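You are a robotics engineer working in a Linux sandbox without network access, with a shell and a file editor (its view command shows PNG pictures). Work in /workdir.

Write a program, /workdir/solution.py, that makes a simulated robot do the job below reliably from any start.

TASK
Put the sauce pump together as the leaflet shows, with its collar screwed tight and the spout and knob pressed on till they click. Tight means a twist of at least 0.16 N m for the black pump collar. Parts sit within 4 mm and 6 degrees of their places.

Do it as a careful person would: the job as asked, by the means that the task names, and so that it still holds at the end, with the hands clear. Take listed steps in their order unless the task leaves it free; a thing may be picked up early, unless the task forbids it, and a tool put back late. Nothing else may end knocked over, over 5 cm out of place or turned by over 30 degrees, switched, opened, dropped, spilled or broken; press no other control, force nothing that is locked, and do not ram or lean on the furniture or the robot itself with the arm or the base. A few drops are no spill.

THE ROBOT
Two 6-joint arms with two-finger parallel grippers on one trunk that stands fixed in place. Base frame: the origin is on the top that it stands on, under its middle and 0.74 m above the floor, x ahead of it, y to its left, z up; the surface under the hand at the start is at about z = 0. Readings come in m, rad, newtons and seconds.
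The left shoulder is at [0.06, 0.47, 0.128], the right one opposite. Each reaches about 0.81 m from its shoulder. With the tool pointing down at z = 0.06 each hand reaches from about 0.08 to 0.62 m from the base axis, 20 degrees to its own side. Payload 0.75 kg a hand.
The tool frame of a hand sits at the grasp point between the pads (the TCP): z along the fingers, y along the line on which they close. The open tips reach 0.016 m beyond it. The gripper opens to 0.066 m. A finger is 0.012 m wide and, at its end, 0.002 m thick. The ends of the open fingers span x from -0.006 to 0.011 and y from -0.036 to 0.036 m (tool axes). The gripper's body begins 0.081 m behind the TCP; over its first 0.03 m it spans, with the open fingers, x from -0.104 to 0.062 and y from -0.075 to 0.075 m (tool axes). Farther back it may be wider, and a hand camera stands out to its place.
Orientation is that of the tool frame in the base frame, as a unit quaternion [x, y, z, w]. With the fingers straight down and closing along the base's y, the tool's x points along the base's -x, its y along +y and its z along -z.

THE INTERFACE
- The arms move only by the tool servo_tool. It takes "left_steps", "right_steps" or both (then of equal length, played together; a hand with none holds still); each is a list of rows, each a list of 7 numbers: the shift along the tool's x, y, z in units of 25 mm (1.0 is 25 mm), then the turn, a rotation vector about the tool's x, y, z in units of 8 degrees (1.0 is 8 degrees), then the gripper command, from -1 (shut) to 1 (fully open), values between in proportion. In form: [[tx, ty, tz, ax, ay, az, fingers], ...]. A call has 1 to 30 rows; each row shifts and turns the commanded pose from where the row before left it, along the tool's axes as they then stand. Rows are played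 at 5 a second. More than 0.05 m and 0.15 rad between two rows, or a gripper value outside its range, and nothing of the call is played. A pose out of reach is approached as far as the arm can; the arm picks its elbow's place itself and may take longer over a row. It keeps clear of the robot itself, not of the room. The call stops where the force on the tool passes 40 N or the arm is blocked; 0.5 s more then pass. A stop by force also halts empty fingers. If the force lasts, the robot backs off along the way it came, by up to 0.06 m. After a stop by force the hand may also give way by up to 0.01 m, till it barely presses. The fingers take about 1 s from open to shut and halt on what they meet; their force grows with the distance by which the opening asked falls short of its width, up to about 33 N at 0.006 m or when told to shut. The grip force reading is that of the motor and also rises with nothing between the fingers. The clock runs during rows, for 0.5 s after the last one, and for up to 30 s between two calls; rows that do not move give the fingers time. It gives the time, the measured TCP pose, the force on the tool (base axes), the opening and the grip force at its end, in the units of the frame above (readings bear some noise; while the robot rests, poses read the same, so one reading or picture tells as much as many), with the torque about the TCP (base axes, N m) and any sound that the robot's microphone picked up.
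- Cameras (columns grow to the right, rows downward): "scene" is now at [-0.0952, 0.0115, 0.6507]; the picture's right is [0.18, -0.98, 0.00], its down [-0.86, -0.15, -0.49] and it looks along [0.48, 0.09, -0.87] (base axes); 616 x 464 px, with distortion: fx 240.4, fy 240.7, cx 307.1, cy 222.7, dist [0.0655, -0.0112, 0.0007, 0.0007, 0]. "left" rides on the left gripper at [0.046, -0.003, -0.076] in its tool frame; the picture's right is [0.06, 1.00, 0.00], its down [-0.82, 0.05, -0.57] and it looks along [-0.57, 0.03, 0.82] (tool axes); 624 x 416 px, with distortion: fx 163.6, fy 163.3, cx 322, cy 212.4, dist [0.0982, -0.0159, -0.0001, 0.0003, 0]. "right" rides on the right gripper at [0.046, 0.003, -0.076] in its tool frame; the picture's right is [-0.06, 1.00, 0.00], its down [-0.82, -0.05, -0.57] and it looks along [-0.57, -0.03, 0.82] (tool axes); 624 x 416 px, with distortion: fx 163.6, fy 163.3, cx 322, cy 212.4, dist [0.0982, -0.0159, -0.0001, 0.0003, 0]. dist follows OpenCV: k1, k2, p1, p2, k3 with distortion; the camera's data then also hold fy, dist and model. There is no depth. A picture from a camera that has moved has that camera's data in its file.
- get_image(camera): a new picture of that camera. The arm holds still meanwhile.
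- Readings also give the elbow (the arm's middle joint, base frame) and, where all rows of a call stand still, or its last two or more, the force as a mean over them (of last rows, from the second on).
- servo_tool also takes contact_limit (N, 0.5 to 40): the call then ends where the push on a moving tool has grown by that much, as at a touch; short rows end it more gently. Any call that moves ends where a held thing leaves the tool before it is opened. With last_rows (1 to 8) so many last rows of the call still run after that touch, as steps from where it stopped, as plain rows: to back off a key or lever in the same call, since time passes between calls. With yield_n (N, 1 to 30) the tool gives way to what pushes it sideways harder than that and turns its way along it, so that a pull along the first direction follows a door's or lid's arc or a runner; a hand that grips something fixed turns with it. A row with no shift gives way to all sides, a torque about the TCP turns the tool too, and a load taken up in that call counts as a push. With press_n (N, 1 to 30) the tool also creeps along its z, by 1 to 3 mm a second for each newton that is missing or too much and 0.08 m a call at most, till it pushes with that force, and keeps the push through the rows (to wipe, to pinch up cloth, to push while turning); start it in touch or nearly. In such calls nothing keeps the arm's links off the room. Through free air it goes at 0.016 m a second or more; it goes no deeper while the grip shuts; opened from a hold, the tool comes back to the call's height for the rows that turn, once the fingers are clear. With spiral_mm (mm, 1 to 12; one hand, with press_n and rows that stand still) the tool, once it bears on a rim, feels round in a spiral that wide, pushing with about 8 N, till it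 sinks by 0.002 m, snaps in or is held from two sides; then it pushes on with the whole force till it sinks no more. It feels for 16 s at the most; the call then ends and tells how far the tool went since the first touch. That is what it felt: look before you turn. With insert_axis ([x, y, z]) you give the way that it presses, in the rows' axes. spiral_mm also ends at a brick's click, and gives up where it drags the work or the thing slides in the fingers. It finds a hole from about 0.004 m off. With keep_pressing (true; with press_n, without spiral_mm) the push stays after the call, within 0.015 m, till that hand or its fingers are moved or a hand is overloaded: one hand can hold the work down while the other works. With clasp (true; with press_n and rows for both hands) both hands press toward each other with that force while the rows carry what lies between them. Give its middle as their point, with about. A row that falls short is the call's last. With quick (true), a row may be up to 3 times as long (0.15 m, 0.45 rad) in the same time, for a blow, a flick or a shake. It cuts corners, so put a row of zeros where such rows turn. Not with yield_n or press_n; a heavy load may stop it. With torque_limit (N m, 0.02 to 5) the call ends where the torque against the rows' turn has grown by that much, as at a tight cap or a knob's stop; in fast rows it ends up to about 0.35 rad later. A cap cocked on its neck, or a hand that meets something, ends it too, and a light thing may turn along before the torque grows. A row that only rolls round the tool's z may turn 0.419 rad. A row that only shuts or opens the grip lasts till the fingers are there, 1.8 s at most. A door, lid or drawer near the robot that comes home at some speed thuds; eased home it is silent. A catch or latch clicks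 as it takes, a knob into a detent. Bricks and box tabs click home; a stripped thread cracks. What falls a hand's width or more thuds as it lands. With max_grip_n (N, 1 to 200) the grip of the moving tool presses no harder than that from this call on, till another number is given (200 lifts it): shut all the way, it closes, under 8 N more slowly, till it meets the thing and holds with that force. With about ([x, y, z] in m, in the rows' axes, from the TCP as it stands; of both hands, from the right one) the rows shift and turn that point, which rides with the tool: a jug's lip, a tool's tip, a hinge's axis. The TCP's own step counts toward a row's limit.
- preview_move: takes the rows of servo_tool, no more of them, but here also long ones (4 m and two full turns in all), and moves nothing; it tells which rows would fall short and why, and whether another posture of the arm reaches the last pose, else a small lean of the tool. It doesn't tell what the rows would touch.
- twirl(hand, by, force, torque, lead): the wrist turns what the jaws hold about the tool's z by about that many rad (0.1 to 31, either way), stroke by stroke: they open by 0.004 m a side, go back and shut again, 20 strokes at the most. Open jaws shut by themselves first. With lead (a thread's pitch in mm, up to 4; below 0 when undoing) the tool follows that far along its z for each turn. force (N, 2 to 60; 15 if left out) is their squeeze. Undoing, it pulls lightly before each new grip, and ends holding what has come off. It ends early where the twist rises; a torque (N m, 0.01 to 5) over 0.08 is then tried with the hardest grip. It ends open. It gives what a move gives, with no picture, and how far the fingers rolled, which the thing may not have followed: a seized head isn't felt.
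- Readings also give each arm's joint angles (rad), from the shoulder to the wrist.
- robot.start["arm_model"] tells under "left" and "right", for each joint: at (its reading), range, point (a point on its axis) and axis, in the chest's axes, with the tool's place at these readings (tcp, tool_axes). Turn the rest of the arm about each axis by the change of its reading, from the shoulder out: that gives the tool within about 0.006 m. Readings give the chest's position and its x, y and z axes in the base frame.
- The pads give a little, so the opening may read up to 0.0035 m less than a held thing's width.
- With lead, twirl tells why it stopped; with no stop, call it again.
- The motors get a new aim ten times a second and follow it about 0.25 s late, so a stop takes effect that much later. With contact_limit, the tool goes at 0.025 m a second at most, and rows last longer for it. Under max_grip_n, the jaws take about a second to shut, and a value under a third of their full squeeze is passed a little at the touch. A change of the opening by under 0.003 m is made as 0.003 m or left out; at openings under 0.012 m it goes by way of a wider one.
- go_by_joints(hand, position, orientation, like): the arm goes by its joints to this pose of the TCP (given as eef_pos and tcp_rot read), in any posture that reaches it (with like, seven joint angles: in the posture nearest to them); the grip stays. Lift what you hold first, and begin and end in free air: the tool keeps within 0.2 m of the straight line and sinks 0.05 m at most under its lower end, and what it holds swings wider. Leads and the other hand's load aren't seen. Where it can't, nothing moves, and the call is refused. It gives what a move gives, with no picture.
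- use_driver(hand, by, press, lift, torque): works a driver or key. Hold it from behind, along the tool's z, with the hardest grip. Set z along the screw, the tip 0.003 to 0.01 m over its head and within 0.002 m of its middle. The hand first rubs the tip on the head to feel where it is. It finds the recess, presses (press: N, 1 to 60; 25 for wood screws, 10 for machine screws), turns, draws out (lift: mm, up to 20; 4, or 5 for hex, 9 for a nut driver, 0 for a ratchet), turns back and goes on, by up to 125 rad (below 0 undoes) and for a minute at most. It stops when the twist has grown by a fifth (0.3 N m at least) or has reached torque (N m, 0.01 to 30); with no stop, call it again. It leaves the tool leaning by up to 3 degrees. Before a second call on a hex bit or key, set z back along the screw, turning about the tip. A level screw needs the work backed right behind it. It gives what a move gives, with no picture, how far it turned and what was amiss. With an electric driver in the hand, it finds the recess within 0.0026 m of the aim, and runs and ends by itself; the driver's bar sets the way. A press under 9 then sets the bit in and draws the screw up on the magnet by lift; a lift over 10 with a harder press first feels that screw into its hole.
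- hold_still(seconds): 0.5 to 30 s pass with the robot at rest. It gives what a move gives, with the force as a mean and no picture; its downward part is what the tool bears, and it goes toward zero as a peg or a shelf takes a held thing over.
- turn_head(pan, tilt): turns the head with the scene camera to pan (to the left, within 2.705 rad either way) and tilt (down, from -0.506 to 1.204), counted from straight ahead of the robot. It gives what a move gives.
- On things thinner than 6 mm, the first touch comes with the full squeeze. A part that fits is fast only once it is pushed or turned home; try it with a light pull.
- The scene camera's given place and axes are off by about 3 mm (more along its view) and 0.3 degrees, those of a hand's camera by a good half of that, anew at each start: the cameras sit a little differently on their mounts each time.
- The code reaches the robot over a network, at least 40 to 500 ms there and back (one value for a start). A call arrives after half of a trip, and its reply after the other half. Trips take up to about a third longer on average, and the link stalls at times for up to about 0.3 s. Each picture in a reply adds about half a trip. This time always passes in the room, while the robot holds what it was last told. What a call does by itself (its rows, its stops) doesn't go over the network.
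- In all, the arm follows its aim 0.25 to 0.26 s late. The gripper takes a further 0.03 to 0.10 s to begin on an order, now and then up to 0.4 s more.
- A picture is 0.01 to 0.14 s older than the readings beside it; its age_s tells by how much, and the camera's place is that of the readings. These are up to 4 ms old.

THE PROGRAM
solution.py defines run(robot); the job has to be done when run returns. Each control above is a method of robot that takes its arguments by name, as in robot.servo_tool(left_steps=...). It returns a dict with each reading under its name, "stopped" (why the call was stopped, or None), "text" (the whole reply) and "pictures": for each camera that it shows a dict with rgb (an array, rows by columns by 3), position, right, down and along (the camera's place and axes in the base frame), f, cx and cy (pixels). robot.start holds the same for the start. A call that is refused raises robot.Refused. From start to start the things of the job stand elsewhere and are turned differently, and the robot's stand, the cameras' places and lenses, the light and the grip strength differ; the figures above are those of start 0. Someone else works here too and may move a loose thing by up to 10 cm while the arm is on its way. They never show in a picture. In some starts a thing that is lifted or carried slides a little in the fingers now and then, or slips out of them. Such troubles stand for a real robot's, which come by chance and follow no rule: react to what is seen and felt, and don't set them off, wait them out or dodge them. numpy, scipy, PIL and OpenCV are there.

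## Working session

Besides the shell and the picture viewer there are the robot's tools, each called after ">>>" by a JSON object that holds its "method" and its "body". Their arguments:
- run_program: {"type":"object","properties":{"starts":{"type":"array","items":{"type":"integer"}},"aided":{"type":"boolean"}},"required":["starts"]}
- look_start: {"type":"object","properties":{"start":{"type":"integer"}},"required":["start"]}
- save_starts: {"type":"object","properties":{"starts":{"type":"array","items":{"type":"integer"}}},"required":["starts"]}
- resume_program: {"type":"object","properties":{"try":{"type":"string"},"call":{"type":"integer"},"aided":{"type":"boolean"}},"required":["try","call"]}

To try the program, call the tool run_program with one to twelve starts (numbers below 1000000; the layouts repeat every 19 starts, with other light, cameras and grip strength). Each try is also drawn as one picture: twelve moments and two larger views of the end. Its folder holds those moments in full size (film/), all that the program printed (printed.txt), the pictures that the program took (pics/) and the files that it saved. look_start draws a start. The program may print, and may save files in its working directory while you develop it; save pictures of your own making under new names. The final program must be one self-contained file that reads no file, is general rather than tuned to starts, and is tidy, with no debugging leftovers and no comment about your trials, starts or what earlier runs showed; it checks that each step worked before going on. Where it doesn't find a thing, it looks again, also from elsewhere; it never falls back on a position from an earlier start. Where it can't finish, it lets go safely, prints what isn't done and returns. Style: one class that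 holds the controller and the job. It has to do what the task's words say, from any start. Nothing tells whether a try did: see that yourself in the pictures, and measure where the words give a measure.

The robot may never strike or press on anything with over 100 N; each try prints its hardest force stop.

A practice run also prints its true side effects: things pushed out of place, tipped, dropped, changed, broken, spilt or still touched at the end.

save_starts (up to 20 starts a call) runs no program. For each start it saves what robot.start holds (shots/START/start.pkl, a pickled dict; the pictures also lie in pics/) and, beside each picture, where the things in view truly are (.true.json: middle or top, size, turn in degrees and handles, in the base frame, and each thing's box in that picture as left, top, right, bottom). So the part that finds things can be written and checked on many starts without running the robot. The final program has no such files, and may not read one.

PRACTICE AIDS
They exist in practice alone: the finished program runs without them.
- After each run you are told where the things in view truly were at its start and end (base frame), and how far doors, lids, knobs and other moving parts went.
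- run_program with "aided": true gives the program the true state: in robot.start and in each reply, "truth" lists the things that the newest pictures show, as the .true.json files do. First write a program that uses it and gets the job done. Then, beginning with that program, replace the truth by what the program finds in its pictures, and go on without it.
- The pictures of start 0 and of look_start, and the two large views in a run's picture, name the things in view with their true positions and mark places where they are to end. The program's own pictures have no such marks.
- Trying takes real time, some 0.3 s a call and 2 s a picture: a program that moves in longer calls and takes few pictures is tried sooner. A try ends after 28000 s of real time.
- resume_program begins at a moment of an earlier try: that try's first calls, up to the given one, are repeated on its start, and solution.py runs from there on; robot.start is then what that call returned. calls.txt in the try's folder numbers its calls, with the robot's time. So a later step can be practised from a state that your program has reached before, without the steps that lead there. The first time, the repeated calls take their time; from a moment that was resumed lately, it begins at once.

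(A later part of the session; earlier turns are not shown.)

```bash
cd /workdir && cat src/d_filter.py src/e_vision.py
```

```text
class Trouble(Exception):
    """A step did not go as it should."""


class PumpFitter:
    """Estimates where things are, plans and plays the arms' moves, and does the job."""

    def __init__(self, robot):
        self.robot = robot
        self.random = np.random.default_rng(0)
        self.readings, self.joints, self.aims, self.astray = {}, {}, {}, set(SIDE)
        self.grips = dict.fromkeys(SIDE, FULL_OPENING)
        self.ways = {hand: np.zeros(6) for hand in SIDE}
        self.trims = {hand: np.zeros(6) for hand in SIDE}
        self.slots, size = {}, 0
        for name in (*SIDE, *EYES.values(), *THINGS):
            self.slots[name] = slice(size, size + (24 if name in SIDE else 6))
            size = self.slots[name].stop
        self.state, self.cov = np.zeros(size), np.zeros((size, size))
        self.parents, self.anchors = {}, {}
        self.mirages = {name: [] for name in THINGS}
        self.note(robot.start)
        for camera in EYES:
            view = picture(camera, robot.start["pictures"][camera])
            if camera in SIDE:
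                self.cov[self.slots[camera], self.slots[camera]] = np.diag(ARM_ERRORS ** 2)
                self.put(view.eye, camera, inverse(self.read_pose(camera)) @ view.read, spread((1.3, 1.3, 2.5), 0.2))
                # The open fingers in its picture tell how the camera sits on the hand.
                self.accept(self.fitted(view, [camera], self.cov))
            else:
                self.put(view.eye, None, view.read, spread((2.5, 2.5, 4), 0.3))

    # ----------------------------------------------------------------------------------- filter

    def read_pose(self, hand):
        return frame(self.readings[hand + "_eef_pos"], Rotation.from_quat(self.readings[hand + "_tcp_rot"]).as_matrix())

    def note(self, reply):
        """Takes in the readings of a reply."""
        self.readings.update(reply)
        for hand in SIDE:
            self.follow(hand, self.read_pose(hand))
        return reply

    def follow(self, hand, pose):
        """Sets a hand's joints from its pose as read; what was learnt of its wobble fades as it moves."""
        joints = np.delete(self.readings[hand + "_joint angles"], 2)
        for _ in range(3):
            tool, points, axes = chain(hand, joints)
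            rates = adjoint(inverse(tool)) @ np.r_[np.cross(points, axes).T, axes.T]
            joints = joints + np.linalg.solve(rates.T @ rates + 1e-6 * np.eye(6), rates.T @ untwist(inverse(tool) @ pose))
        keep = np.exp(-2 * np.linalg.norm(joints - self.joints.get(hand, joints)))
        wobble = slice(self.slots[hand].stop - 6, self.slots[hand].stop)
        self.state[wobble] *= keep
        self.cov[wobble] *= keep
        self.cov[:, wobble] *= keep
        self.cov[wobble, wobble] += np.diag((1 - keep ** 2) * ARM_ERRORS[-6:] ** 2)
        self.joints[hand] = joints

    def held(self, hand):
        return next((name for name in PARTS if self.parents.get(name) == hand), None)

    def load(self, hand):
        return PARTS[self.held(hand)].mass if self.held(hand) else 0.0

    def known(self):
        return [name for name in THINGS if name in self.parents]

    def family(self, root):
        """A thing and all that sits in or on it."""
        return [root] + [name for child in THINGS if self.parents.get(child) == root for name in self.family(child)]

    def true_tool(self, hand, joints, state=None):
        """Where the tool truly is at these joint readings, and how that follows from the arm's errors."""
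        stand, offsets, flex, wobble = (self.state if state is None else state)[self.slots[hand]].reshape(4, 6)
        torques = weight_torques(hand, joints, self.load(hand))
        tool, points, axes = chain(hand, joints + offsets + flex * torques)
        shoulder = frame(SHOULDER[hand])
        tool = shoulder @ twist(stand) @ inverse(shoulder) @ tool @ twist(wobble)
        columns = np.r_[np.cross(points, axes).T, axes.T]
        return tool, np.c_[adjoint(shoulder), columns, columns * torques, adjoint(tool)]

    def joints_for(self, hand, tool, slack=0.0):
        """The joint readings at which the tool truly has this pose, or None where it is out of reach."""
        stand, offsets, flex, wobble = self.state[self.slots[hand]].reshape(4, 6)
        shoulder = frame(SHOULDER[hand])
        joints = solve(hand, shoulder @ inverse(shoulder @ twist(stand)) @ tool @ inverse(twist(wobble)), slack)
        return None if joints is None else joints - offsets - flex * weight_torques(hand, joints, self.load(hand))

    def located(self, name, state=None):
        """The pose of a hand, camera or thing, and how its small motions follow from the state's."""
        state = self.state if state is None else state
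        if name is None:
            return np.eye(4), np.zeros((6, len(state)))
        pose, rates = self.located(self.parents.get(name), state)
        if name in SIDE:
            pose, rates[:, self.slots[name]] = self.true_tool(name, self.joints[name], state)
        else:
            pose = pose @ self.anchors[name] @ twist(state[self.slots[name]])
            rates[:, self.slots[name]] = adjoint(pose)
        return pose, rates

    def pose(self, name, within=None):
        return inverse(self.located(within)[0]) @ self.located(name)[0]

    def put(self, name, parent, anchor, doubt):
        """Starts a fresh estimate of a thing, in its parent's frame (None is the table)."""
        slot = self.slots[name]
        self.parents[name], self.anchors[name] = parent, anchor
        self.state[slot] = self.cov[slot] = self.cov[:, slot] = 0
        self.cov[slot, slot] = np.diag(doubt ** 2)

    def attach(self, name, parent):
        """From now on the thing moves with this parent."""
        (pose, rates), (base, base_rates) = self.located(name), self.located(parent)
        change = np.eye(len(self.state))
        change[self.slots[name]] = adjoint(inverse(pose)) @ (rates - base_rates)
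        self.cov = change @ self.cov @ change.T
        self.parents[name], self.anchors[name] = parent, inverse(base) @ pose
        self.state[self.slots[name]] = 0

    def loosened(self, name, doubt):
        """The covariance if a thing may have moved: about the pads if it is held, else about its foot."""
        pose, parent = self.pose(name), self.parents[name]
        pivot = self.pose(parent) @ frame(PAD) if parent in SIDE else frame(pose[:3, 3])
        effect = adjoint(inverse(pose) @ pivot) * doubt
        cov = self.cov.copy()
        cov[self.slots[name], self.slots[name]] += effect @ effect.T
        return cov

    # ----------------------------------------------------------------------------------- vision

    def shoot(self, camera):
        view = picture(camera, self.robot.get_image(camera=camera)["pictures"][camera])
        if camera in SIDE:
            self.follow(camera, view.read @ inverse(self.anchors[view.eye]))
            view.mask = finger_mask(view, self.pose(view.eye, camera), self.readings[camera + "_gripper_width"])
        else:
            self.anchors[view.eye] = view.read
        view.balls = np.vstack([self.balls(hand, self.joints[hand]) for hand in SIDE if hand != camera])
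        return view

    def balls(self, hand, joints, opening=None):
        opening = self.readings[hand + "_gripper_width"] if opening is None else opening
        return arm_balls(hand, self.true_tool(hand, joints)[0], joints, opening)

    def in_sight(self, view, points, state=None, but=()):
        """Whether each point (base frame) shows in the picture, with nothing known in front of it."""
        camera = self.located(view.eye, state)[0]
        eye, local = camera[:3, 3], mapped(inverse(camera), points)
        seen = (local[:, 2] > 0.015) & (np.hypot(local[:, 0], local[:, 1]) < 1.9 * local[:, 2])
        seen &= sample(view.mask, pixels(view, local), cv2.INTER_NEAREST, 1) == 0
        for name in (*self.known(), None):
            if name not in but and seen.any():
                back = inverse(self.located(name, state)[0])
                seen[seen] = ~blocked(SHAPES[name or "stand"], mapped(back, points[seen]), mapped(back, eye))
        rays, centres = points[seen] - eye, view.balls[:, :3] - eye
        lengths = np.linalg.norm(rays, axis=1)[:, None]
        along = (rays / lengths @ centres.T).clip(0, lengths)
        aside = (centres ** 2).sum(1) - 2 * along * (rays / lengths @ centres.T) + along ** 2
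        seen[seen] = (aside > view.balls[:, 3] ** 2).all(1)
        return seen

    def marks(self, view, names, state):
        """The points on these things' edges that should show in the picture."""
        eye, count, parts = self.located(view.eye, state)[0][:3, 3], 10, []
        for index, name in enumerate(names):
            pose = self.located(name, state)[0]
            points, steps = edge_points(SHAPES[name], mapped(inverse(pose), eye), count)
            parts.append((points, steps, np.full(len(points), index), mapped(pose, points)))
        points, steps, owners, world = map(np.concatenate, zip(*parts))
        seen = self.in_sight(view, world, state)
        return Bag(names=names, points=points[seen], steps=steps[seen], owners=owners[seen],
                   edges=np.flatnonzero(seen) // count)

    def projected(self, view, marks, state):
        """Where the marks show, their normals and weights, and how they move with their things' poses."""
        camera, camera_rates = self.located(view.eye, state)
        located = [self.located(name, state) for name in marks.names]
        poses = np.array([inverse(camera) @ pose for pose, _ in located])
        axes = poses[marks.owners, :3, :3]
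        local = np.einsum("nij,nj->ni", axes, marks.points) + poses[marks.owners, :3, 3]
        places = pixels(view, local)
        slopes = np.stack([pixels(view, local + 1e-5 * axes[..., k]) - places for k in range(3)], -1) / 1e-5
        along = np.einsum("nij,nj->ni", slopes, marks.steps)
        lengths = np.linalg.norm(along, axis=1) + 1e-9
        return Bag(places=places, normals=along[:, ::-1] * [1, -1] / lengths[:, None], weights=np.minimum(lengths / 4, 1),
                   slopes=np.concatenate([slopes, np.cross(marks.points[:, None], slopes)], -1),
                   scales=view.focal[0] / np.linalg.norm(local, axis=1),
                   rates=np.array([adjoint(inverse(pose)) @ (rates - camera_rates) for pose, rates in located]))

    def guesses(self, view, marks, cov):
        """Changes of the state, as likely as cov says, that lay the marks on edges of the picture."""
        shown = self.projected(view, marks, self.state)
        values, vectors = np.linalg.eigh(cov)
        root = vectors * np.sqrt(values.clip(0))
        moves = np.einsum("nij,njk->nik", shown.slopes, (shown.rates @ root)[marks.owners])
        basis = np.linalg.eigh(np.einsum("n,nij,nik->jk", shown.weights, moves, moves, optimize=True))[1][:, :-8:-1]
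        moves = (moves @ basis).astype(np.float32)
        squares = (moves ** 2).sum(1)
        reach = np.sqrt(shown.weights @ squares ** 2 / (shown.weights @ squares + 1e-9)) + 1e-3
        if reach.max() < 1.3:
            return []
        crowd = self.random.normal(0, 1.3, (2500, len(reach))) * (reach > 0.5)
        pull = 0.004 * np.sqrt(shown.weights.sum())
        for blur in (4, 2.5, 2.5, 1.5, 1.5, 1, 1):
            if blur > 1.5 * reach.max():
                continue
            places = shown.places.astype(np.float32) + np.tensordot(crowd.astype(np.float32), moves, (1, 2))
            scores = edge_match(view, blur, places, shown.normals) @ shown.weights - pull * (crowd ** 2).sum(1)
            best = distinct(crowd * reach, scores, 1.3 * blur, 30)
            leaders, crowd = crowd[best], np.repeat(crowd[best], 30, axis=0)
            crowd += self.random.normal(size=crowd.shape) * np.minimum(0.5 * blur / reach, 0.4) * (reach > 0.5)
            crowd[::30] = leaders
        return list(leaders[:5] @ (root @ basis).T)

    def refined(self, view, names, cov, step, wide=2.0):
        """Fits the things to the picture's edges from a guessed step of the state (an iterated Kalman update)."""
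        marks = self.marks(view, names, self.state + step)
        count, edges = len(names), np.unique(marks.edges, return_inverse=True)[1]
        member = np.eye(count)[marks.owners]
        same_edge = np.eye(edges.max(initial=0) + 1)[edges]
        gain, shares, surety = np.zeros((6 * count, 6 * count)), np.zeros(count), np.zeros(count)
        pulls = np.zeros(6 * count)
        rates = np.zeros((6 * count, len(step)))
        for width in (wide, 0.65 * wide, 0.8, 0.8) if len(edges) else ():
            shown = self.projected(view, marks, self.state + step)
            rates = shown.rates.reshape(6 * count, -1)
            slopes = np.einsum("nk,ni,nij->nkj", member, shown.normals, shown.slopes).reshape(len(edges), -1)
            peaks = edge_peaks(view, shown.places, shown.normals, 2.5 * width + 1)
            prior, start = rates @ cov @ rates.T, slopes @ (rates @ step)
            bias = 0.25 ** 2 + (shown.scales * np.array([SHAPES[name].blur for name in names])[marks.owners]) ** 2
            offsets = np.zeros(len(edges))
            for _ in range(4):
                found, sure = nearest_edges(peaks, offsets, width)
                weights = shown.weights * sure / (0.7 * width) ** 2
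                # The points of one edge share an error of the model, so they count as less than their sum.
                shared = same_edge.T @ (slopes * weights[:, None])
                total = same_edge.T @ weights + same_edge.sum(0) / (same_edge.T @ bias)
                weighted = weights[:, None] * (slopes - same_edge @ (shared / total[:, None]))
                information = weighted.T @ slopes
                solved = np.linalg.solve(np.eye(6 * count) + information @ prior,
                                         np.c_[weighted.T @ (found + start), information])
                pulls, gain = solved[:, 0], solved[:, 1:]
                offsets = slopes @ (prior @ pulls) - start
            step = cov @ (rates.T @ pulls)
            shares, surety = member.T @ shown.weights, member.T @ (shown.weights * sure)
        strain = pulls @ rates @ step
        return Bag(step=step, cov=cov, rates=rates, gain=gain, score=(surety - 0.35 * shares).sum() - 0.15 * strain,
                   shares=dict(zip(names, shares)), sure=dict(zip(names, surety / (shares + 1e-9))))

    def fitted(self, view, names, cov):
        marks = self.marks(view, names, self.state)
        steps = [np.zeros_like(self.state)] + (self.guesses(view, marks, cov) if len(marks.points) > 8 else [])
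        return max((self.refined(view, names, cov, step) for step in steps), key=lambda fit: fit.score)

    def accept(self, fit):
        spill = fit.cov @ fit.rates.T
        cov = fit.cov - spill @ fit.gain @ spill.T
        self.state, self.cov = self.state + fit.step, (cov + cov.T) / 2

    def hue(self, view, name, state):
        """How well the picture's colours suit a thing: from -1 to 1, and 0 where that can't be seen."""
        pose, camera, votes = self.located(name, state)[0], self.located(view.eye, state)[0], [[], []]
        for colour, sign, points in SHAPES[name].spots:
            points = mapped(pose, points)
            points = mapped(inverse(camera), points[self.in_sight(view, points, state)])
            if len(points):
                votes[sign < 0].append(sign * sample(colour_map(view, colour), pixels(view, points)).mean())
        return min(np.mean(votes[0] or 0), min(votes[1], default=1) + 0.5)

    def verdicts(self, view, fit):
        """For each thing that shows enough of itself: how surely it is where the fit has it (0 to 1)."""
        return {name: sure + 0.3 * min(self.hue(view, name, self.state + fit.step), 0) * SHAPES[name].vivid
                for name, sure in fit.sure.items() if fit.shares[name] > 6}

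    def look(self, camera, *watched):
        """Takes a picture and learns from it; watched things are also sought a little way off."""
        view = self.shoot(camera)
        names = self.known()
        fit = self.fitted(view, names, self.cov)
        for name in watched:
            if name in names:
                other = self.fitted(view, names, self.loosened(name, SLIDE if self.parents[name] in SIDE else NUDGE))
                if other.score > fit.score + 2 + 0.04 * sum(other.shares[kin] for kin in self.family(name)):
                    fit = other
        view.verdicts = self.verdicts(view, fit)
        trusted = [name for name in names if view.verdicts.get(name, 0) > SURE]
        if trusted:
            self.accept(self.refined(view, trusted, fit.cov, fit.step))
        return view

    def sightings(self, view, root, rest, near):
        """Poses on the table at which a thing, resting in this way, would best explain the picture."""
        camera = self.pose(view.eye)
        eye, back = camera[:3, 3], inverse(camera).astype(np.float32)
        family = [(SHAPES[name], rest @ self.pose(name, root)) for name in self.family(root)]
        height = max(mapped(pose, model.skin)[:, 2].max() for model, pose in family)
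        size = max(np.abs(mapped(pose, model.skin)[:, :2]).max() for model, pose in family)
        blur = 1.5 if size < 0.15 else 4
        pace = 2.3 * blur * (eye[2] + 0.03) / view.focal[0]
        spots = np.mgrid[-0.4:0.8:pace, -0.7:0.7:pace, :1].reshape(3, -1).T
        spots = spots[np.linalg.norm(spots[:, :2] - near[:2], axis=1) < near[2]]
        spots = spots[np.any([self.in_sight(view, spots + z * UP, but=self.family(root)) for z in (0.01, height)], axis=0)]
        for name in (*self.known(), None):
            if name not in self.family(root):
                spots = spots[clearance(SHAPES[name or "stand"], mapped(inverse(self.pose(name)), spots + 0.007 * UP)) > 0.012]
        for mirage in self.mirages[root]:
            spots = spots[np.linalg.norm(spots[:, :2] - mirage[:2], axis=1) > 0.02]
        if not len(spots):
            return []
        bearings = np.arctan2(*(spots - eye).T[1::-1])
        distance = np.median(np.linalg.norm((spots - eye)[:, :2], axis=1))
        period = 2 * np.pi if len(family) > 1 or lean_of(rest) > 0.1 else SHAPES[root].period
        rows = []
        for aspect in np.arange(0, period + 1e-3, min(pace / size, 15 * DEG)):
            local_eye = turn(2, -aspect) @ [-distance, 0, eye[2]]
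            cos, sin = (wave(bearings + aspect).astype(np.float32)[:, None] for wave in (np.cos, np.sin))

            def shown(points):
                x, y, z = points.T.astype(np.float32)
                world = np.stack([cos * x - sin * y, sin * x + cos * y, z + 0 * cos], -1)
                return pixels(view, mapped(back, world + spots[:, None].astype(np.float32)))

            def facing(points):
                return ~np.any([blocked(model, mapped(inverse(pose), points), mapped(inverse(pose), local_eye))
                                for model, pose in family], axis=0)

            edges = [(mapped(pose, points), steps @ pose[:3, :3].T) for model, pose in family
                     for points, steps in [edge_points(model, mapped(inverse(pose), local_eye), 8)]]
            points, steps = map(np.vstack, zip(*edges))
            lengths = np.cumsum(np.linalg.norm(steps, axis=1) * facing(points))
            chosen = np.searchsorted(lengths, (np.arange(48) + 0.5) / 48 * lengths[-1])
            places = shown(points[chosen])
            along = shown(points[chosen] + steps[chosen]) - places
            normals = along[..., ::-1] * [1, -1] / (np.linalg.norm(along, axis=-1, keepdims=True) + 1e-6)
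            scores = edge_match(view, blur, places, normals).mean(1) * blur / 1.5
            for colour, sign, points in SHAPES[root].spots:
                points = mapped(rest, points)
                points = points[facing(points)]
                votes = sign * sample(colour_map(view, colour), shown(points)).mean(1) if len(points) else -sign
                scores += 0.06 * (1 + SHAPES[root].vivid) * (votes - 1)
            best = np.argsort(-scores)[:40]
            rows.append(np.c_[scores[best], spots[best, :2], bearings[best] + aspect])
        rows = np.vstack(rows)
        keys = np.c_[rows[:, 1:3] / pace, 4 * np.cos(rows[:, 3]) * (period > 0), 4 * np.sin(rows[:, 3]) * (period > 0)]
        return [frame((x, y, 0), turn(2, yaw)) @ rest for _, x, y, yaw in rows[distinct(keys, rows[:, 0], 1.6, 20)]]

    def find(self, view, root, near=(0.22, 0.0, 0.6), rests=(np.eye(4),)):
        """Seeks a thing on the table within a circle (x, y, radius), and tells whether it was found."""
        self.put(root, None, frame(-UP), spread(0, 0))
        if root == "holder":
            for name, anchor in STOWED.items():
                if name not in self.parents:
                    self.put(name, root, anchor, spread(0.7, (0.6, 0.6, 2)))
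        family, best = self.family(root), (-np.inf, None)
        for pose in [pose for rest in rests for pose in self.sightings(view, root, rest, np.array(near))]:
            for wide in (2.0 + 2 * (root == "leaflet"), 1.5):
                self.put(root, None, pose, spread(0, 0))
                fit = self.refined(view, family, self.loosened(root, NUDGE), np.zeros_like(self.state), wide)
                pose = self.located(root, self.state + fit.step)[0]
            shares = sum(fit.shares.values())
            sure = sum(fit.sure[name] * fit.shares[name] for name in family) / (shares + 2)
            merit = sure + 0.15 * (1 + SHAPES[root].vivid) * (self.hue(view, root, self.state + fit.step) - 1) * bool(SHAPES[root].spots)
            if merit > best[0] and self.gap(mapped(pose, SHAPES[root].skin), family).min() > -0.006:
                best = (merit, pose)
        self.merit = best[0]
        if best[0] < FOUND:
            for name in family if root == "holder" else [root]:
                del self.parents[name]
            return False
        self.put(root, None, best[1], spread(0, 0))
        self.accept(self.refined(view, family, self.loosened(root, NUDGE), np.zeros_like(self.state)))
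        return True

    def gap(self, points, but=()):
        """How far each point lies from the things (all but these) and from the robot's stand."""
        return np.min([clearance(SHAPES[name or "stand"], mapped(inverse(self.pose(name)), points))
                       for name in (*self.known(), None) if name is None or name not in but], axis=0)
```

```bash
cd /workdir && cat src/f_motion.py src/g_plan.py src/h_steps.py
```

```text
    # ----------------------------------------------------------------------------------- motion

    def play(self, hand, aims, **options):
        """Sends the motors' aim through these poses, five a second."""
        rows = []
        for aim in aims:
            step = untwist(inverse(self.aims[hand]) @ aim) / spread(25, 8)
            rows.append([*step.tolist(), float(2 * self.grips[hand] / FULL_OPENING - 1)])
            self.aims[hand] = aim
        for first in range(0, len(rows), 30):
            reply = self.note(self.robot.servo_tool(**{hand + "_steps": rows[first:first + 30]}, **options))
            if reply["stopped"] or set(options) - {"max_grip_n"}:
                self.lose_aim(hand)
            if reply["stopped"]:
                break
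        return reply

    def aim_for(self, hand, joints):
        return joints + self.trims[hand] + servo_offset(hand, joints, self.load(hand), self.ways[hand])

    def lose_aim(self, hand):
        """After the robot has moved the aim by itself, it is known only roughly."""
        self.astray.add(hand)
        self.ways[hand][:] = self.trims[hand][:] = 0
        self.aims[hand] = chain(hand, self.aim_for(hand, self.joints[hand]))[0]

    def regain_aim(self, hand):
        """Sets the aim outright, where the tool hangs in free air."""
        self.lose_aim(hand)
        aim = self.aims[hand]
        self.note(self.robot.go_by_joints(hand=hand, position=aim[:3, 3].tolist(),
                                          orientation=Rotation.from_matrix(aim[:3, :3]).as_quat().tolist(),
                                          like=np.insert(self.joints[hand], 2, 0).tolist()))
        self.astray.discard(hand)

    def glide(self, hand, path, speed, free=True):
        """Moves through joint angles, aiming ahead by the sag and friction. In free air, what is missed trims the aim."""
        path = np.array(path)
        tools = [chain(hand, joints)[0] for joints in path]
        steps = np.array([untwist(inverse(a) @ b) for a, b in zip(tools, tools[1:])])
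        turning = min(0.42, 4 * speed)
        times = np.r_[0, np.cumsum(np.max([np.linalg.norm(steps[:, :3], axis=1) / speed,
                                           np.linalg.norm(steps[:, 3:], axis=1) / turning,
                                           np.abs(np.diff(path, axis=0)).max(1) / 0.6], axis=0))]
        shares = np.linspace(0, 1, int(5 * times[-1]) + 3)
        shares = (shares - np.sin(2 * np.pi * shares) / (4 * np.pi)) * times[-1]
        path = np.array([np.interp(shares, times, column) for column in path.T]).T
        aims = []
        for before, joints in zip(path, path[1:]):
            self.ways[hand] = np.clip(self.ways[hand] + (joints - before) / 0.0015, -1, 1)
            aims.append(chain(hand, self.aim_for(hand, joints))[0])
        reply = self.play(hand, aims + aims[-1:])
        if reply["stopped"] and free:
            raise Trouble(f"the {hand} arm was stopped: {reply['stopped']}")
        if free:
            self.trims[hand] += np.clip(path[-1] - self.joints[hand], -0.02, 0.02)
        return reply

    def straight(self, hand, start, end):
        """Joint angles along a straight move of the tool, or None where it leaves the arm's reach."""
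        step = untwist(inverse(start) @ end)
        count = int(max(np.linalg.norm(step[:3]) / 0.01, np.linalg.norm(step[3:]) / 0.08)) + 2
        path = [self.joints_for(hand, start @ twist(step * share), 0.04) for share in np.linspace(0, 1, count)]
        if any(joints is None for joints in path) or np.abs(np.diff(path, axis=0)).max() > 0.5:
            return None
        return path

    def slide(self, hand, tool, speed=0.04, start=None):
        """Moves the tool straight to a pose; through free air, unless it goes on from an earlier goal (start)."""
        path = self.straight(hand, self.pose(hand) if start is None else start, tool)
        if path is None:
            raise Trouble(f"a pose is out of the {hand} arm's reach")
        return self.glide(hand, path, speed, start is None)

    def room(self, hand, path, opening=None, carried=None, but=()):
        """The least gap between an arm, with what it carries (name, pose in the tool), and the rest, along a path."""
        rows = []
        for joints in path:
            balls = self.balls(hand, joints, opening)
            if carried:
                skin = mapped(self.true_tool(hand, joints)[0] @ carried[1], SHAPES[carried[0]].skin)
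                balls = np.vstack([balls, np.c_[skin, np.zeros(len(skin))]])
            rows.append(balls)
        balls = np.vstack(rows)
        gaps = self.gap(balls[:, :3], (*but, carried and carried[0]))
        if None not in but:
            gaps = np.minimum(gaps, balls[:, 2])
        return (gaps - balls[:, 3]).reshape(len(rows), -1).min(1)

    def travel(self, hand, tool):
        """Goes to a pose by a way that keeps clear of everything."""
        if hand in self.astray:
            self.regain_aim(hand)
        name, start, goal = self.held(hand), self.joints[hand], self.joints_for(hand, tool, 0.04)
        if goal is None:
            raise Trouble(f"a pose is out of the {hand} arm's reach")
        carried = name and (name, self.pose(name, hand))
        opening = max(self.grips[hand], self.readings[hand + "_gripper_width"])
        ends = self.room(hand, [start, goal], opening, carried)

        def raised(pose, by, back):
            return self.straight(hand, pose, shifted(pose, by * UP - back * pose[:3, 2])) if by + back else []

        def ways():
            lifts = [(0, 0), (0.04, 0), (0, 0.04), (0.09, 0), (0.05, 0.05), (0.16, 0), (0.1, 0.08)]
            outs, ins = ([(sum(lift), path) for lift in lifts for path in [raised(pose, *lift)] if path is not None]
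                         for pose in (self.pose(hand), tool))
            pairs = sorted(((a + b, out, into[::-1]) for a, out in outs for b, into in ins), key=lambda pair: pair[0])
            for _, out, into in pairs:
                yield [start, *out, *into, goal]
            for _ in range(150):
                _, out, into = pairs[self.random.integers(len(pairs))]
                via = (start + goal) / 2 + self.random.normal([0, -0.25, 0, 0, -0.1, 0], [0.4, 0.3, 0.3, 0.3, 0.3, 0.6])
                yield [start, *out, np.clip(via, LOWEST, HIGHEST), *into, goal]

        best = (-np.inf, None)
        for way in ways():
            path = [start] + [joints for a, b in zip(way, way[1:])
                              for joints in np.linspace(a, b, int(np.abs(b - a).max() / 0.05) + 2)[1:]]
            places = np.array([self.true_tool(hand, joints)[0][:3, 3] for joints in path])
            wanted = np.minimum(0.03, np.minimum(*(gap - 0.001 + 0.15 * np.linalg.norm(places - place, axis=1)
                                                   for gap, place in zip(ends, places[[0, -1]]))))
            margin = (self.room(hand, path, opening, carried) - wanted).min()
            best = max(best, (margin, path), key=lambda pair: pair[0])
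            if margin > -0.001:
                break
        if best[0] < -0.012:
            raise Trouble(f"no clear way was found for the {hand} arm")
        self.glide(hand, best[1], 0.1 if name else 0.14)

    def squeeze(self, hand, opening, force=200):
        """Sets the fingers, and gives the opening that they come to."""
        self.grips[hand] = opening
        self.play(hand, [self.aims[hand]] * 7, max_grip_n=force)
        return self.readings[hand + "_gripper_width"]

    def park(self, hand):
        """Takes a hand out of the way of the other, and out of the scene camera's view."""
        rest = frame((0.26, 0.5 * SIDE[hand], 0.33), pointing(0, 0))
        if np.linalg.norm(self.pose(hand)[:3, 3] - rest[:3, 3]) > 0.05:
            self.travel(hand, rest)

    # --------------------------------------------------------------------------------- planning

    @staticmethod
    def grasp(name, heading, tilt):
        """The tool's pose in a part's frame."""
        return frame(PARTS[name].grip, pointing(heading, tilt)) @ frame(-PAD)

    def reach_cost(self, hand, tool, lift):
        """How awkward it is to work at a pose, to rise from it and to back away from it (inf: impossible)."""
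        costs = []
        for pose in (tool, shifted(tool, lift * UP), tool @ frame(-STANDOFF * UP)):
            joints = self.joints_for(hand, pose)
            if joints is None:
                return np.inf
            near_limits = (1 - np.minimum(joints - LOWEST, HIGHEST - joints) / [0.3, 0.3, 0.4, 0.5, 0.3, 0.3]).clip(0)
            costs.append((near_limits ** 2).sum() + joints ** 2 @ [0, 0, 0, 0.2, 0, 0.02])
        return max(costs)

    def crowding_cost(self, hand, tool, lift, name, pose, own):
        """How near the arm comes to other things when it works on a part at this pose (inf: it would touch)."""
        opening, carried = PARTS[name].opening, (name, inverse(tool) @ pose)
        path = [self.joints_for(hand, shifted(tool, by * UP)) for by in (0, lift / 2, lift)]
        path += [self.joints_for(hand, tool @ frame(-by * UP)) for by in (STANDOFF / 2, STANDOFF)]
        if any(joints is None for joints in path):
            return np.inf
        balls = self.balls(hand, path[0], opening)
        from_part = clearance(SHAPES[name], mapped(inverse(pose), balls[:, :3])) - balls[:, 3]
        if min(from_part.min(), self.room(hand, path, opening, but=[name]).min()) < -0.001:
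            return np.inf
        gap = min(self.room(hand, path, opening, but=[name, *own, None]).min(),
                  self.room(hand, path[2:3], opening, carried, but=[*own, None])[0] + 0.01)
        return 2 * max(0, 1 - gap / 0.03) ** 2

    def plan(self, name, goals, hands=tuple(SIDE), start=None):
        """The best way to take a part to one of the goals (pose, lift, things it may touch), or None."""
        spec, start = PARTS[name], self.pose(name) if start is None else start
        headings, options = np.arange(0, 360, 15) * DEG, []
        for hand in hands:
            for tilt in np.arange(0, 61, 7.5) * DEG:
                grasps = [self.grasp(name, heading, tilt) for heading in headings]
                picks = [self.reach_cost(hand, start @ grasp, spec.lift) + spec.swing * np.cos(heading) ** 2
                         + 3 * (tilt - spec.tilt) ** 2 for grasp, heading in zip(grasps, headings)]
                for goal in goals if min(picks) < np.inf else ():
                    puts = [self.reach_cost(hand, goal.pose @ grasp, goal.lift) + goal.cost for grasp in grasps]
                    options += [(picks[a] + puts[b], hand, tilt, a, b, goal) for a in range(len(headings))
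                                for b in ([a] if SHAPES[name].period else range(len(headings)))
                                if picks[a] + puts[b] < np.inf]
        crowding, best = {}, Bag(cost=np.inf)
        for cost, hand, tilt, a, b, goal in sorted(options, key=lambda option: option[0]):
            if cost > best.cost:
                break
            for index, pose, lift, own in ((a, start, spec.lift, [self.parents[name]]), (b, goal.pose, goal.lift, goal.own)):
                key = (hand, tilt, index, id(pose))
                if key not in crowding and cost < np.inf:
                    crowding[key] = self.crowding_cost(hand, pose @ self.grasp(name, headings[index], tilt), lift, name, pose, own)
                cost += crowding.get(key, 0)
            if cost < best.cost:
                best = Bag(cost=cost, hand=hand, grasp=self.grasp(name, headings[a], tilt), goal=goal,
                           spin=frame(axes=turn(2, headings[b] - headings[a])), tilt=tilt, heading=headings[a])
        return best if best.cost < np.inf else None

    def seats(self, name):
        """Where a part may go. The well takes the body either way round: the cost is that of the later steps."""
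        spec = PARTS[name]
        own = [thing for thing in self.family("well") if thing != name]
        goals = []
        for yaw in (0, np.pi) if name == "body" else (0,):
            anchor = frame(axes=turn(2, yaw)) @ spec.seat
            pose = self.pose(spec.base) @ anchor
            barrel = mapped(pose, PARTS["body"].grip)
            cost = 10 * max(0, min(np.linalg.norm((barrel - place)[:2]) for place in SHOULDER.values()) - 0.48)
            goals.append(Bag(pose=pose, anchor=anchor, lift=spec.clear + 0.02, own=own, cost=cost * (name == "body")))
        return goals

    # ------------------------------------------------------------------------------------ steps

    def seek(self, view, names):
        """Seeks these things in a picture, unless they are known."""
        for name in names:
            if name not in self.parents:
                self.find(view, name)

    def survey(self):
        """Finds everything, and lets both hands look round so that their errors become known."""
        for hand in SIDE:
            self.park(hand)
        self.note(self.robot.turn_head(pan=0.0, tilt=1.02))
        roots = ("well", "holder", "knob", "collar", "lid", "body", "leaflet")
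        self.seek(self.shoot("scene"), roots)
        for hand, side in SIDE.items():
            for x, y, z, heading, tilt in LOOKOUTS:
                self.travel(hand, frame((x, side * y, z), pointing(side * heading * DEG, tilt * DEG)))
                self.seek(self.look(hand), roots)
            self.park(hand)

    def sight(self, hand, name, *others):
        """Looks at a thing, which must be where it is expected."""
        view = self.look(hand, name, *others)
        if view.verdicts.get(name, 0) < SURE:
            raise Trouble(f"the {name} is not where it was expected")

    def pick(self, name, way):
        hand, spec = way.hand, PARTS[name]
        self.grips[hand] = spec.opening

        def tool(back):
            return self.pose(name) @ way.grasp @ frame(-back * UP)

        root = self.parents[name] or name
        self.travel(hand, tool(STANDOFF))
        self.sight(hand, name, root)
        self.slide(hand, tool(0.028))
        self.sight(hand, name, root)
        self.slide(hand, tool(0.006))
        self.slide(hand, tool(0))
        self.sight(hand, name, root)
        width = self.squeeze(hand, 0)
        if not -0.006 < width - spec.width < 0.003:
            raise Trouble(f"the fingers missed the {name}")
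        self.attach(name, hand)
        self.cov = self.loosened(name, spread((1, 2, 0.7), (1.5, 1.5, 2)))
        self.slide(hand, shifted(self.pose(hand), spec.lift * UP), start=self.pose(hand))
        self.sight(hand, name)

    def lower(self, name, way):
        hand, spec = way.hand, PARTS[name]

        def seat():
            return self.pose(spec.base) @ way.goal.anchor @ way.spin

        def tool(height):
            return shifted(seat(), height * UP) @ inverse(self.pose(name, hand))

        def height():
            return self.pose(name)[2, 3] - seat()[2, 3]

        self.travel(hand, tool(spec.clear + 0.02))
        self.sight(hand, name, "well")
        for stop in sorted({spec.clear + 0.006, spec.entry + 0.006}, reverse=True):
            self.slide(hand, tool(stop))
            self.sight(hand, name, "well")
        aim = spec.entry + 0.002
        self.slide(hand, tool(aim))
        while height() - aim < 0.005 and aim > -0.02:
            start, aim = tool(aim), aim - 0.004
            self.slide(hand, tool(aim), 0.02, start)
        self.look(hand, name, "well")
        self.slide(hand, tool(height() - 0.001), 0.02, tool(aim))
        self.attach(name, spec.base)
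        self.squeeze(hand, spec.opening)
        self.slide(hand, self.pose(hand) @ frame(-STANDOFF * UP), start=self.pose(hand))
        self.cov = self.loosened(name, spread(2, 2))
        self.look(hand, name, "well")

    def fit(self, name):
        way = self.plan(name, self.seats(name))
        self.park(next(hand for hand in SIDE if hand != way.hand))
        self.pick(name, way)
        self.lower(name, way)


def run(robot):
    PumpFitter(robot).assemble()
```

```bash
cd /workdir && cat dev/tools.py dev/dbg.py dev/x2.py dev/ed.py dev/sheet.py
```

```text
# ---- practice only
import pickle, time, json
np.set_printoptions(precision=4, suppress=True, linewidth=200)
NAMES={'steel sauce well':'well','pump body':'body','pump lid':'lid','pump plunger':'plunger','black pump collar':'collar','pump spout':'spout','red pump knob':'knob','pump parts holder':'holder','leaflet':'leaflet'}
CENTRE={'well':(0,0,.0475),'body':(0,0,.057),'lid':(0,0,.012),'plunger':(0,0,.072),'collar':(0,0,.01),'spout':(.0375,0,.015),'knob':(0,0,.014),'holder':(0,0,.026),'leaflet':(0,0,.1325)}
def truth_error(s,things,names=None):
    out={}
    for t in things:
        n=NAMES.get(t['name'])
        if n in s.parents and (names is None or n in names):
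            T=s.pose(n); p=SHAPES[n].period
            dy=(yaw_of(T)-t['yaw']*DEG+p/2)%p-p/2 if p else 0
            out[n]=np.r_[(mapped(T,np.array(CENTRE[n]))-t['centre'])/MM,dy/DEG,lean_of(T)/DEG-t['tilt']]
    return out
def show(e): return ' '.join('%s(%s)'%(n,' '.join('%.1f'%a for a in v)) for n,v in e.items())
def overlay(s,view,k=2,names=None):
    im=cv2.resize(view.rgb.astype(np.uint8),None,fx=k,fy=k,interpolation=cv2.INTER_CUBIC)
    names=names or s.known()
    if not names: return im
    m=s.marks(view,names,s.state)
    if len(m.points):
        p=s.projected(view,m,s.state); v=getattr(view,'verdicts',{})
        for u,o in zip(p.places,m.owners):
            q=v.get(names[o]); col=(0,255,255) if q is None else (0,255,0) if q>SURE else (255,0,255)
            cv2.circle(im,tuple(int(a) for a in np.round(((u+.5)*k-.5)*8)),8,col,-1,cv2.LINE_AA,3)
    return im

import functools, traceback
class Tap:
    """passes calls on to the robot and logs them"""
    def __init__(s,robot): s.r=robot; s.start=robot.start; s.Refused=robot.Refused; s.n=0; s.f=open('log.txt','w'); s.truth={}; s.depth=0; s.t=0
    def say(s,*a): print('%3d %5.0f %s'%(s.n,s.t,' '*s.depth),*a,file=s.f,flush=True)
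    def __getattr__(s,k):
        def call(**kw):
            o=getattr(s.r,k)(**kw); s.n+=1; s.t=o.get('time_s',s.t); s.last=o
            extra=[l for l in o.get('text','').split('\n') if l.strip() and not l.startswith(('left_','right_','time_s','chest','head pan'))]
            if k!='get_image' and (o.get('stopped') or extra): s.say('>>',k,o.get('stopped'),' / '.join(extra)[:500])
            return o
        return call
def brief(a):
    if isinstance(a,(str,int)): return str(a)
    if isinstance(a,float): return '%.4g'%a
    if isinstance(a,np.ndarray) and a.shape==(4,4): return '[%s y%.0f l%.1f]'%(' '.join('%.1f'%v for v in a[:3,3]/MM),yaw_of(a)/DEG,lean_of(a)/DEG)
    if isinstance(a,Bag): return '{'+' '.join('%s=%s'%(k,brief(v/DEG if k in('tilt','heading') else v)) for k,v in vars(a).items() if k in('cost','hand','tilt','heading'))+'}'
    if a is None or isinstance(a,(bool,np.bool_)): return str(a)
    return '.'
QUIET=set('read_pose note follow held load known family true_tool joints_for located pose put attach loosened shoot balls in_sight marks projected guesses refined fitted accept hue verdicts sightings gap play aim_for lose_aim straight room grasp reach_cost crowding_cost seats look glide slide sight seek squeeze'.split())
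class Dbg(PumpFitter):
    def __init__(s,robot):
        super().__init__(Tap(robot)); s.say=s.robot.say
    def look(s,camera,*watched):
        before=s.snapshot(); v=super().look(camera,*watched); n=s.robot.n; tr=s.robot.last.get('truth',[])
        pickle.dump((before,camera,watched,s.robot.last),open('look%03d.pkl'%n,'wb'))
        cv2.imwrite('o%03d.jpg'%n,overlay(s,v)[:,:,::-1],[1,88])
        e=truth_error(s,tr); ref=e.get('well',np.zeros(5))*[1,1,0,0,0]
        s.say('look',camera,' '.join('%s:%.2f'%kv for kv in v.verdicts.items()),'| err',show({k:a-ref for k,a in e.items() if k in watched and k!='well'}))
        for k in watched:
            p=s.parents.get(k)
            if p in SIDE: s.say('   in hand',k,'grip pt',np.round(mapped(s.pose(k,p),PARTS[k].grip)/MM,1),'axis',np.round(s.pose(k,p)[:3,2],3),'world',brief(s.pose(k)))
            elif p: s.say('   on',p,k,brief(s.pose(k,p)))
        return v
    def snapshot(s):
        import copy
        return copy.deepcopy({k:({a:b for a,b in v.items() if a not in('pictures','truth')} if k=='readings' else v) for k,v in vars(s).items() if k not in('robot','say')})
    def glide(s,hand,path,speed,free=True):
        r=super().glide(hand,path,speed,free); a=chain(hand,path[-1])[0]; b=s.read_pose(hand)
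        s.say('glide' if free else 'push ',hand,'z %.1f'%(s.pose(hand)[2,3]/MM),'err',np.round((b[:3,3]-a[:3,3])/MM,1),'%.1f'%(np.linalg.norm(untwist(inverse(a)@b)[3:])/DEG),'F',np.array(r[hand+'_contact_force']),'w %.1f'%(r[hand+'_gripper_width']/MM)); return r
    def squeeze(s,hand,*a,**k):
        w=super().squeeze(hand,*a,**k); s.say('squeeze',hand,*map(brief,a),'-> %.1f'%(w/MM),s.readings[hand+'_gripper_force']); return w
def wrap(name):
    f=getattr(PumpFitter,name)
    def g(s,*a,**k):
        s.say(name,*map(brief,a)); s.robot.depth+=1; t=time.process_time()
        if s.robot.depth<=3: pickle.dump(s.snapshot(),open('state%03d.pkl'%s.robot.n,'wb'))
        try: r=f(s,*a,**k)
        except Exception as e: s.robot.depth-=1; s.say('!!',name,repr(e)); raise
        s.robot.depth-=1
        if r is not None: s.say('=',name,brief(r),'%.1fs'%(time.process_time()-t),'%.2f'%s.merit if name=='find' else '')
        return r
    setattr(Dbg,name,g)
for _n,_f in list(vars(PumpFitter).items()):
    if callable(_f) and not isinstance(_f,staticmethod) and not _n.startswith('_') and _n not in QUIET: wrap(_n)
def resumed(robot,path):
    s=Dbg.__new__(Dbg); vars(s).update(pickle.load(open(path,'rb'))); s.robot=Tap(robot); s.say=s.robot.say; s.robot.n=int(path[-7:-4]); s.note(robot.start) if 'left_eef_pos' in robot.start else None; return s

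def run(robot):
    s=Dbg(robot)
    s.survey()
    for n in ('body','lid','plunger','collar','spout','knob'): s.fit(n)
class Ed:
    def __init__(s,f): s.f='/workdir/'+f; s.s=open(s.f).read()
    def rep(s,a,b,n=1):
        assert s.s.count(a)==n,(s.f,a,s.s.count(a)); s.s=s.s.replace(a,b); open(s.f,'w').write(s.s); return s
    def cut(s,a,b,new):
        i=s.s.index(a); j=s.s.index(b,i+1) if b else len(s.s); s.s=s.s[:i]+new+s.s[j:]; open(s.f,'w').write(s.s); return s
import pickle,sys,cv2,numpy as np
def pics(run):
    st,log=pickle.load(open(run+'/log.pkl','rb'))
    return [(k.get('tag',''),c,p) for n,k,o in log for c,p in o.get('pictures',{}).items()]
def sheet(ims,cols,out='dev/v.png'):
    h=max(i.shape[0] for i in ims); w=max(i.shape[1] for i in ims)
    ims=[np.pad(i,((0,h-i.shape[0]),(0,w-i.shape[1]),(0,0))) for i in ims]
    while len(ims)%cols: ims.append(ims[0]*0)
    cv2.imwrite(out,np.vstack([np.hstack(ims[k:k+cols]) for k in range(0,len(ims),cols)])[:,:,::-1])
```

>>> {"method": "run_program", "body": {"starts": [4], "aided": true}}

```text
start 4: the program crashed; ended at 392 s after 186 calls; force stops 0; side effects: none; picture: runs/010_start4/film.png
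truly, at the start (base frame, m): steel sauce well middle [0.158, -0.041, 0.048], turned 77.0 degrees; pump body middle [0.293, 0.139, 0.057], turned 66.0 degrees; pump lid middle [0.142, 0.186, 0.012], turned 110.0 degrees; pump plunger middle [0.361, -0.214, 0.078], turned -106.0 degrees; black pump collar middle [0.139, -0.315, 0.01], turned -157.0 degrees; pump spout middle [0.338, -0.298, 0.05], turned -106.0 degrees; red pump knob middle [0.292, -0.115, 0.014], turned -113.0 degrees; pump parts holder middle [0.353, -0.243, 0.026], turned -106.0 degrees; leaflet middle [0.534, 0.006, 0.133], turned -89.0 degrees
truly, at the end (base frame, m): steel sauce well middle [0.158, -0.041, 0.048], turned 77.0 degrees; pump body middle [0.157, -0.04, 0.069], turned -103.0 degrees; pump lid middle [0.158, -0.041, 0.1], turned -103.0 degrees; pump plunger middle [0.163, -0.01, 0.098], turned -73.0 degrees; black pump collar middle [0.164, -0.01, 0.13], turned -27.0 degrees; pump spout middle [0.14, -0.107, 0.129], turned -105.0 degrees; red pump knob middle [0.371, -0.119, 0.014], turned -117.0 degrees; pump parts holder middle [0.354, -0.243, 0.026], turned -106.0 degrees; leaflet middle [0.534, 0.006, 0.133], turned -89.0 degrees
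Traceback (most recent call last):
  File "solution.py", line 1280, in run
    for n in ('body','lid','plunger','collar','spout','knob'): s.fit(n)
                                                               ~~~~~^^^
  File "solution.py", line 1266, in g
    try: r=f(s,*a,**k)
           ~^^^^^^^^^^
  File "solution.py", line 1186, in fit
    self.pick(name, way)
    ~~~~~~~~~^^^^^^^^^^^
  File "solution.py", line 1266, in g
    try: r=f(s,*a,**k)
           ~^^^^^^^^^^
  File "solution.py", line 1139, in pick
    self.sight(hand, name, root)
    ~~~~~~~~~~^^^^^^^^^^^^^^^^^^
  File "solution.py", line 1128, in sight
    raise Trouble(f"the {name} is not where it was expected")
<run_path>.Trouble: the knob is not where it was expected
```

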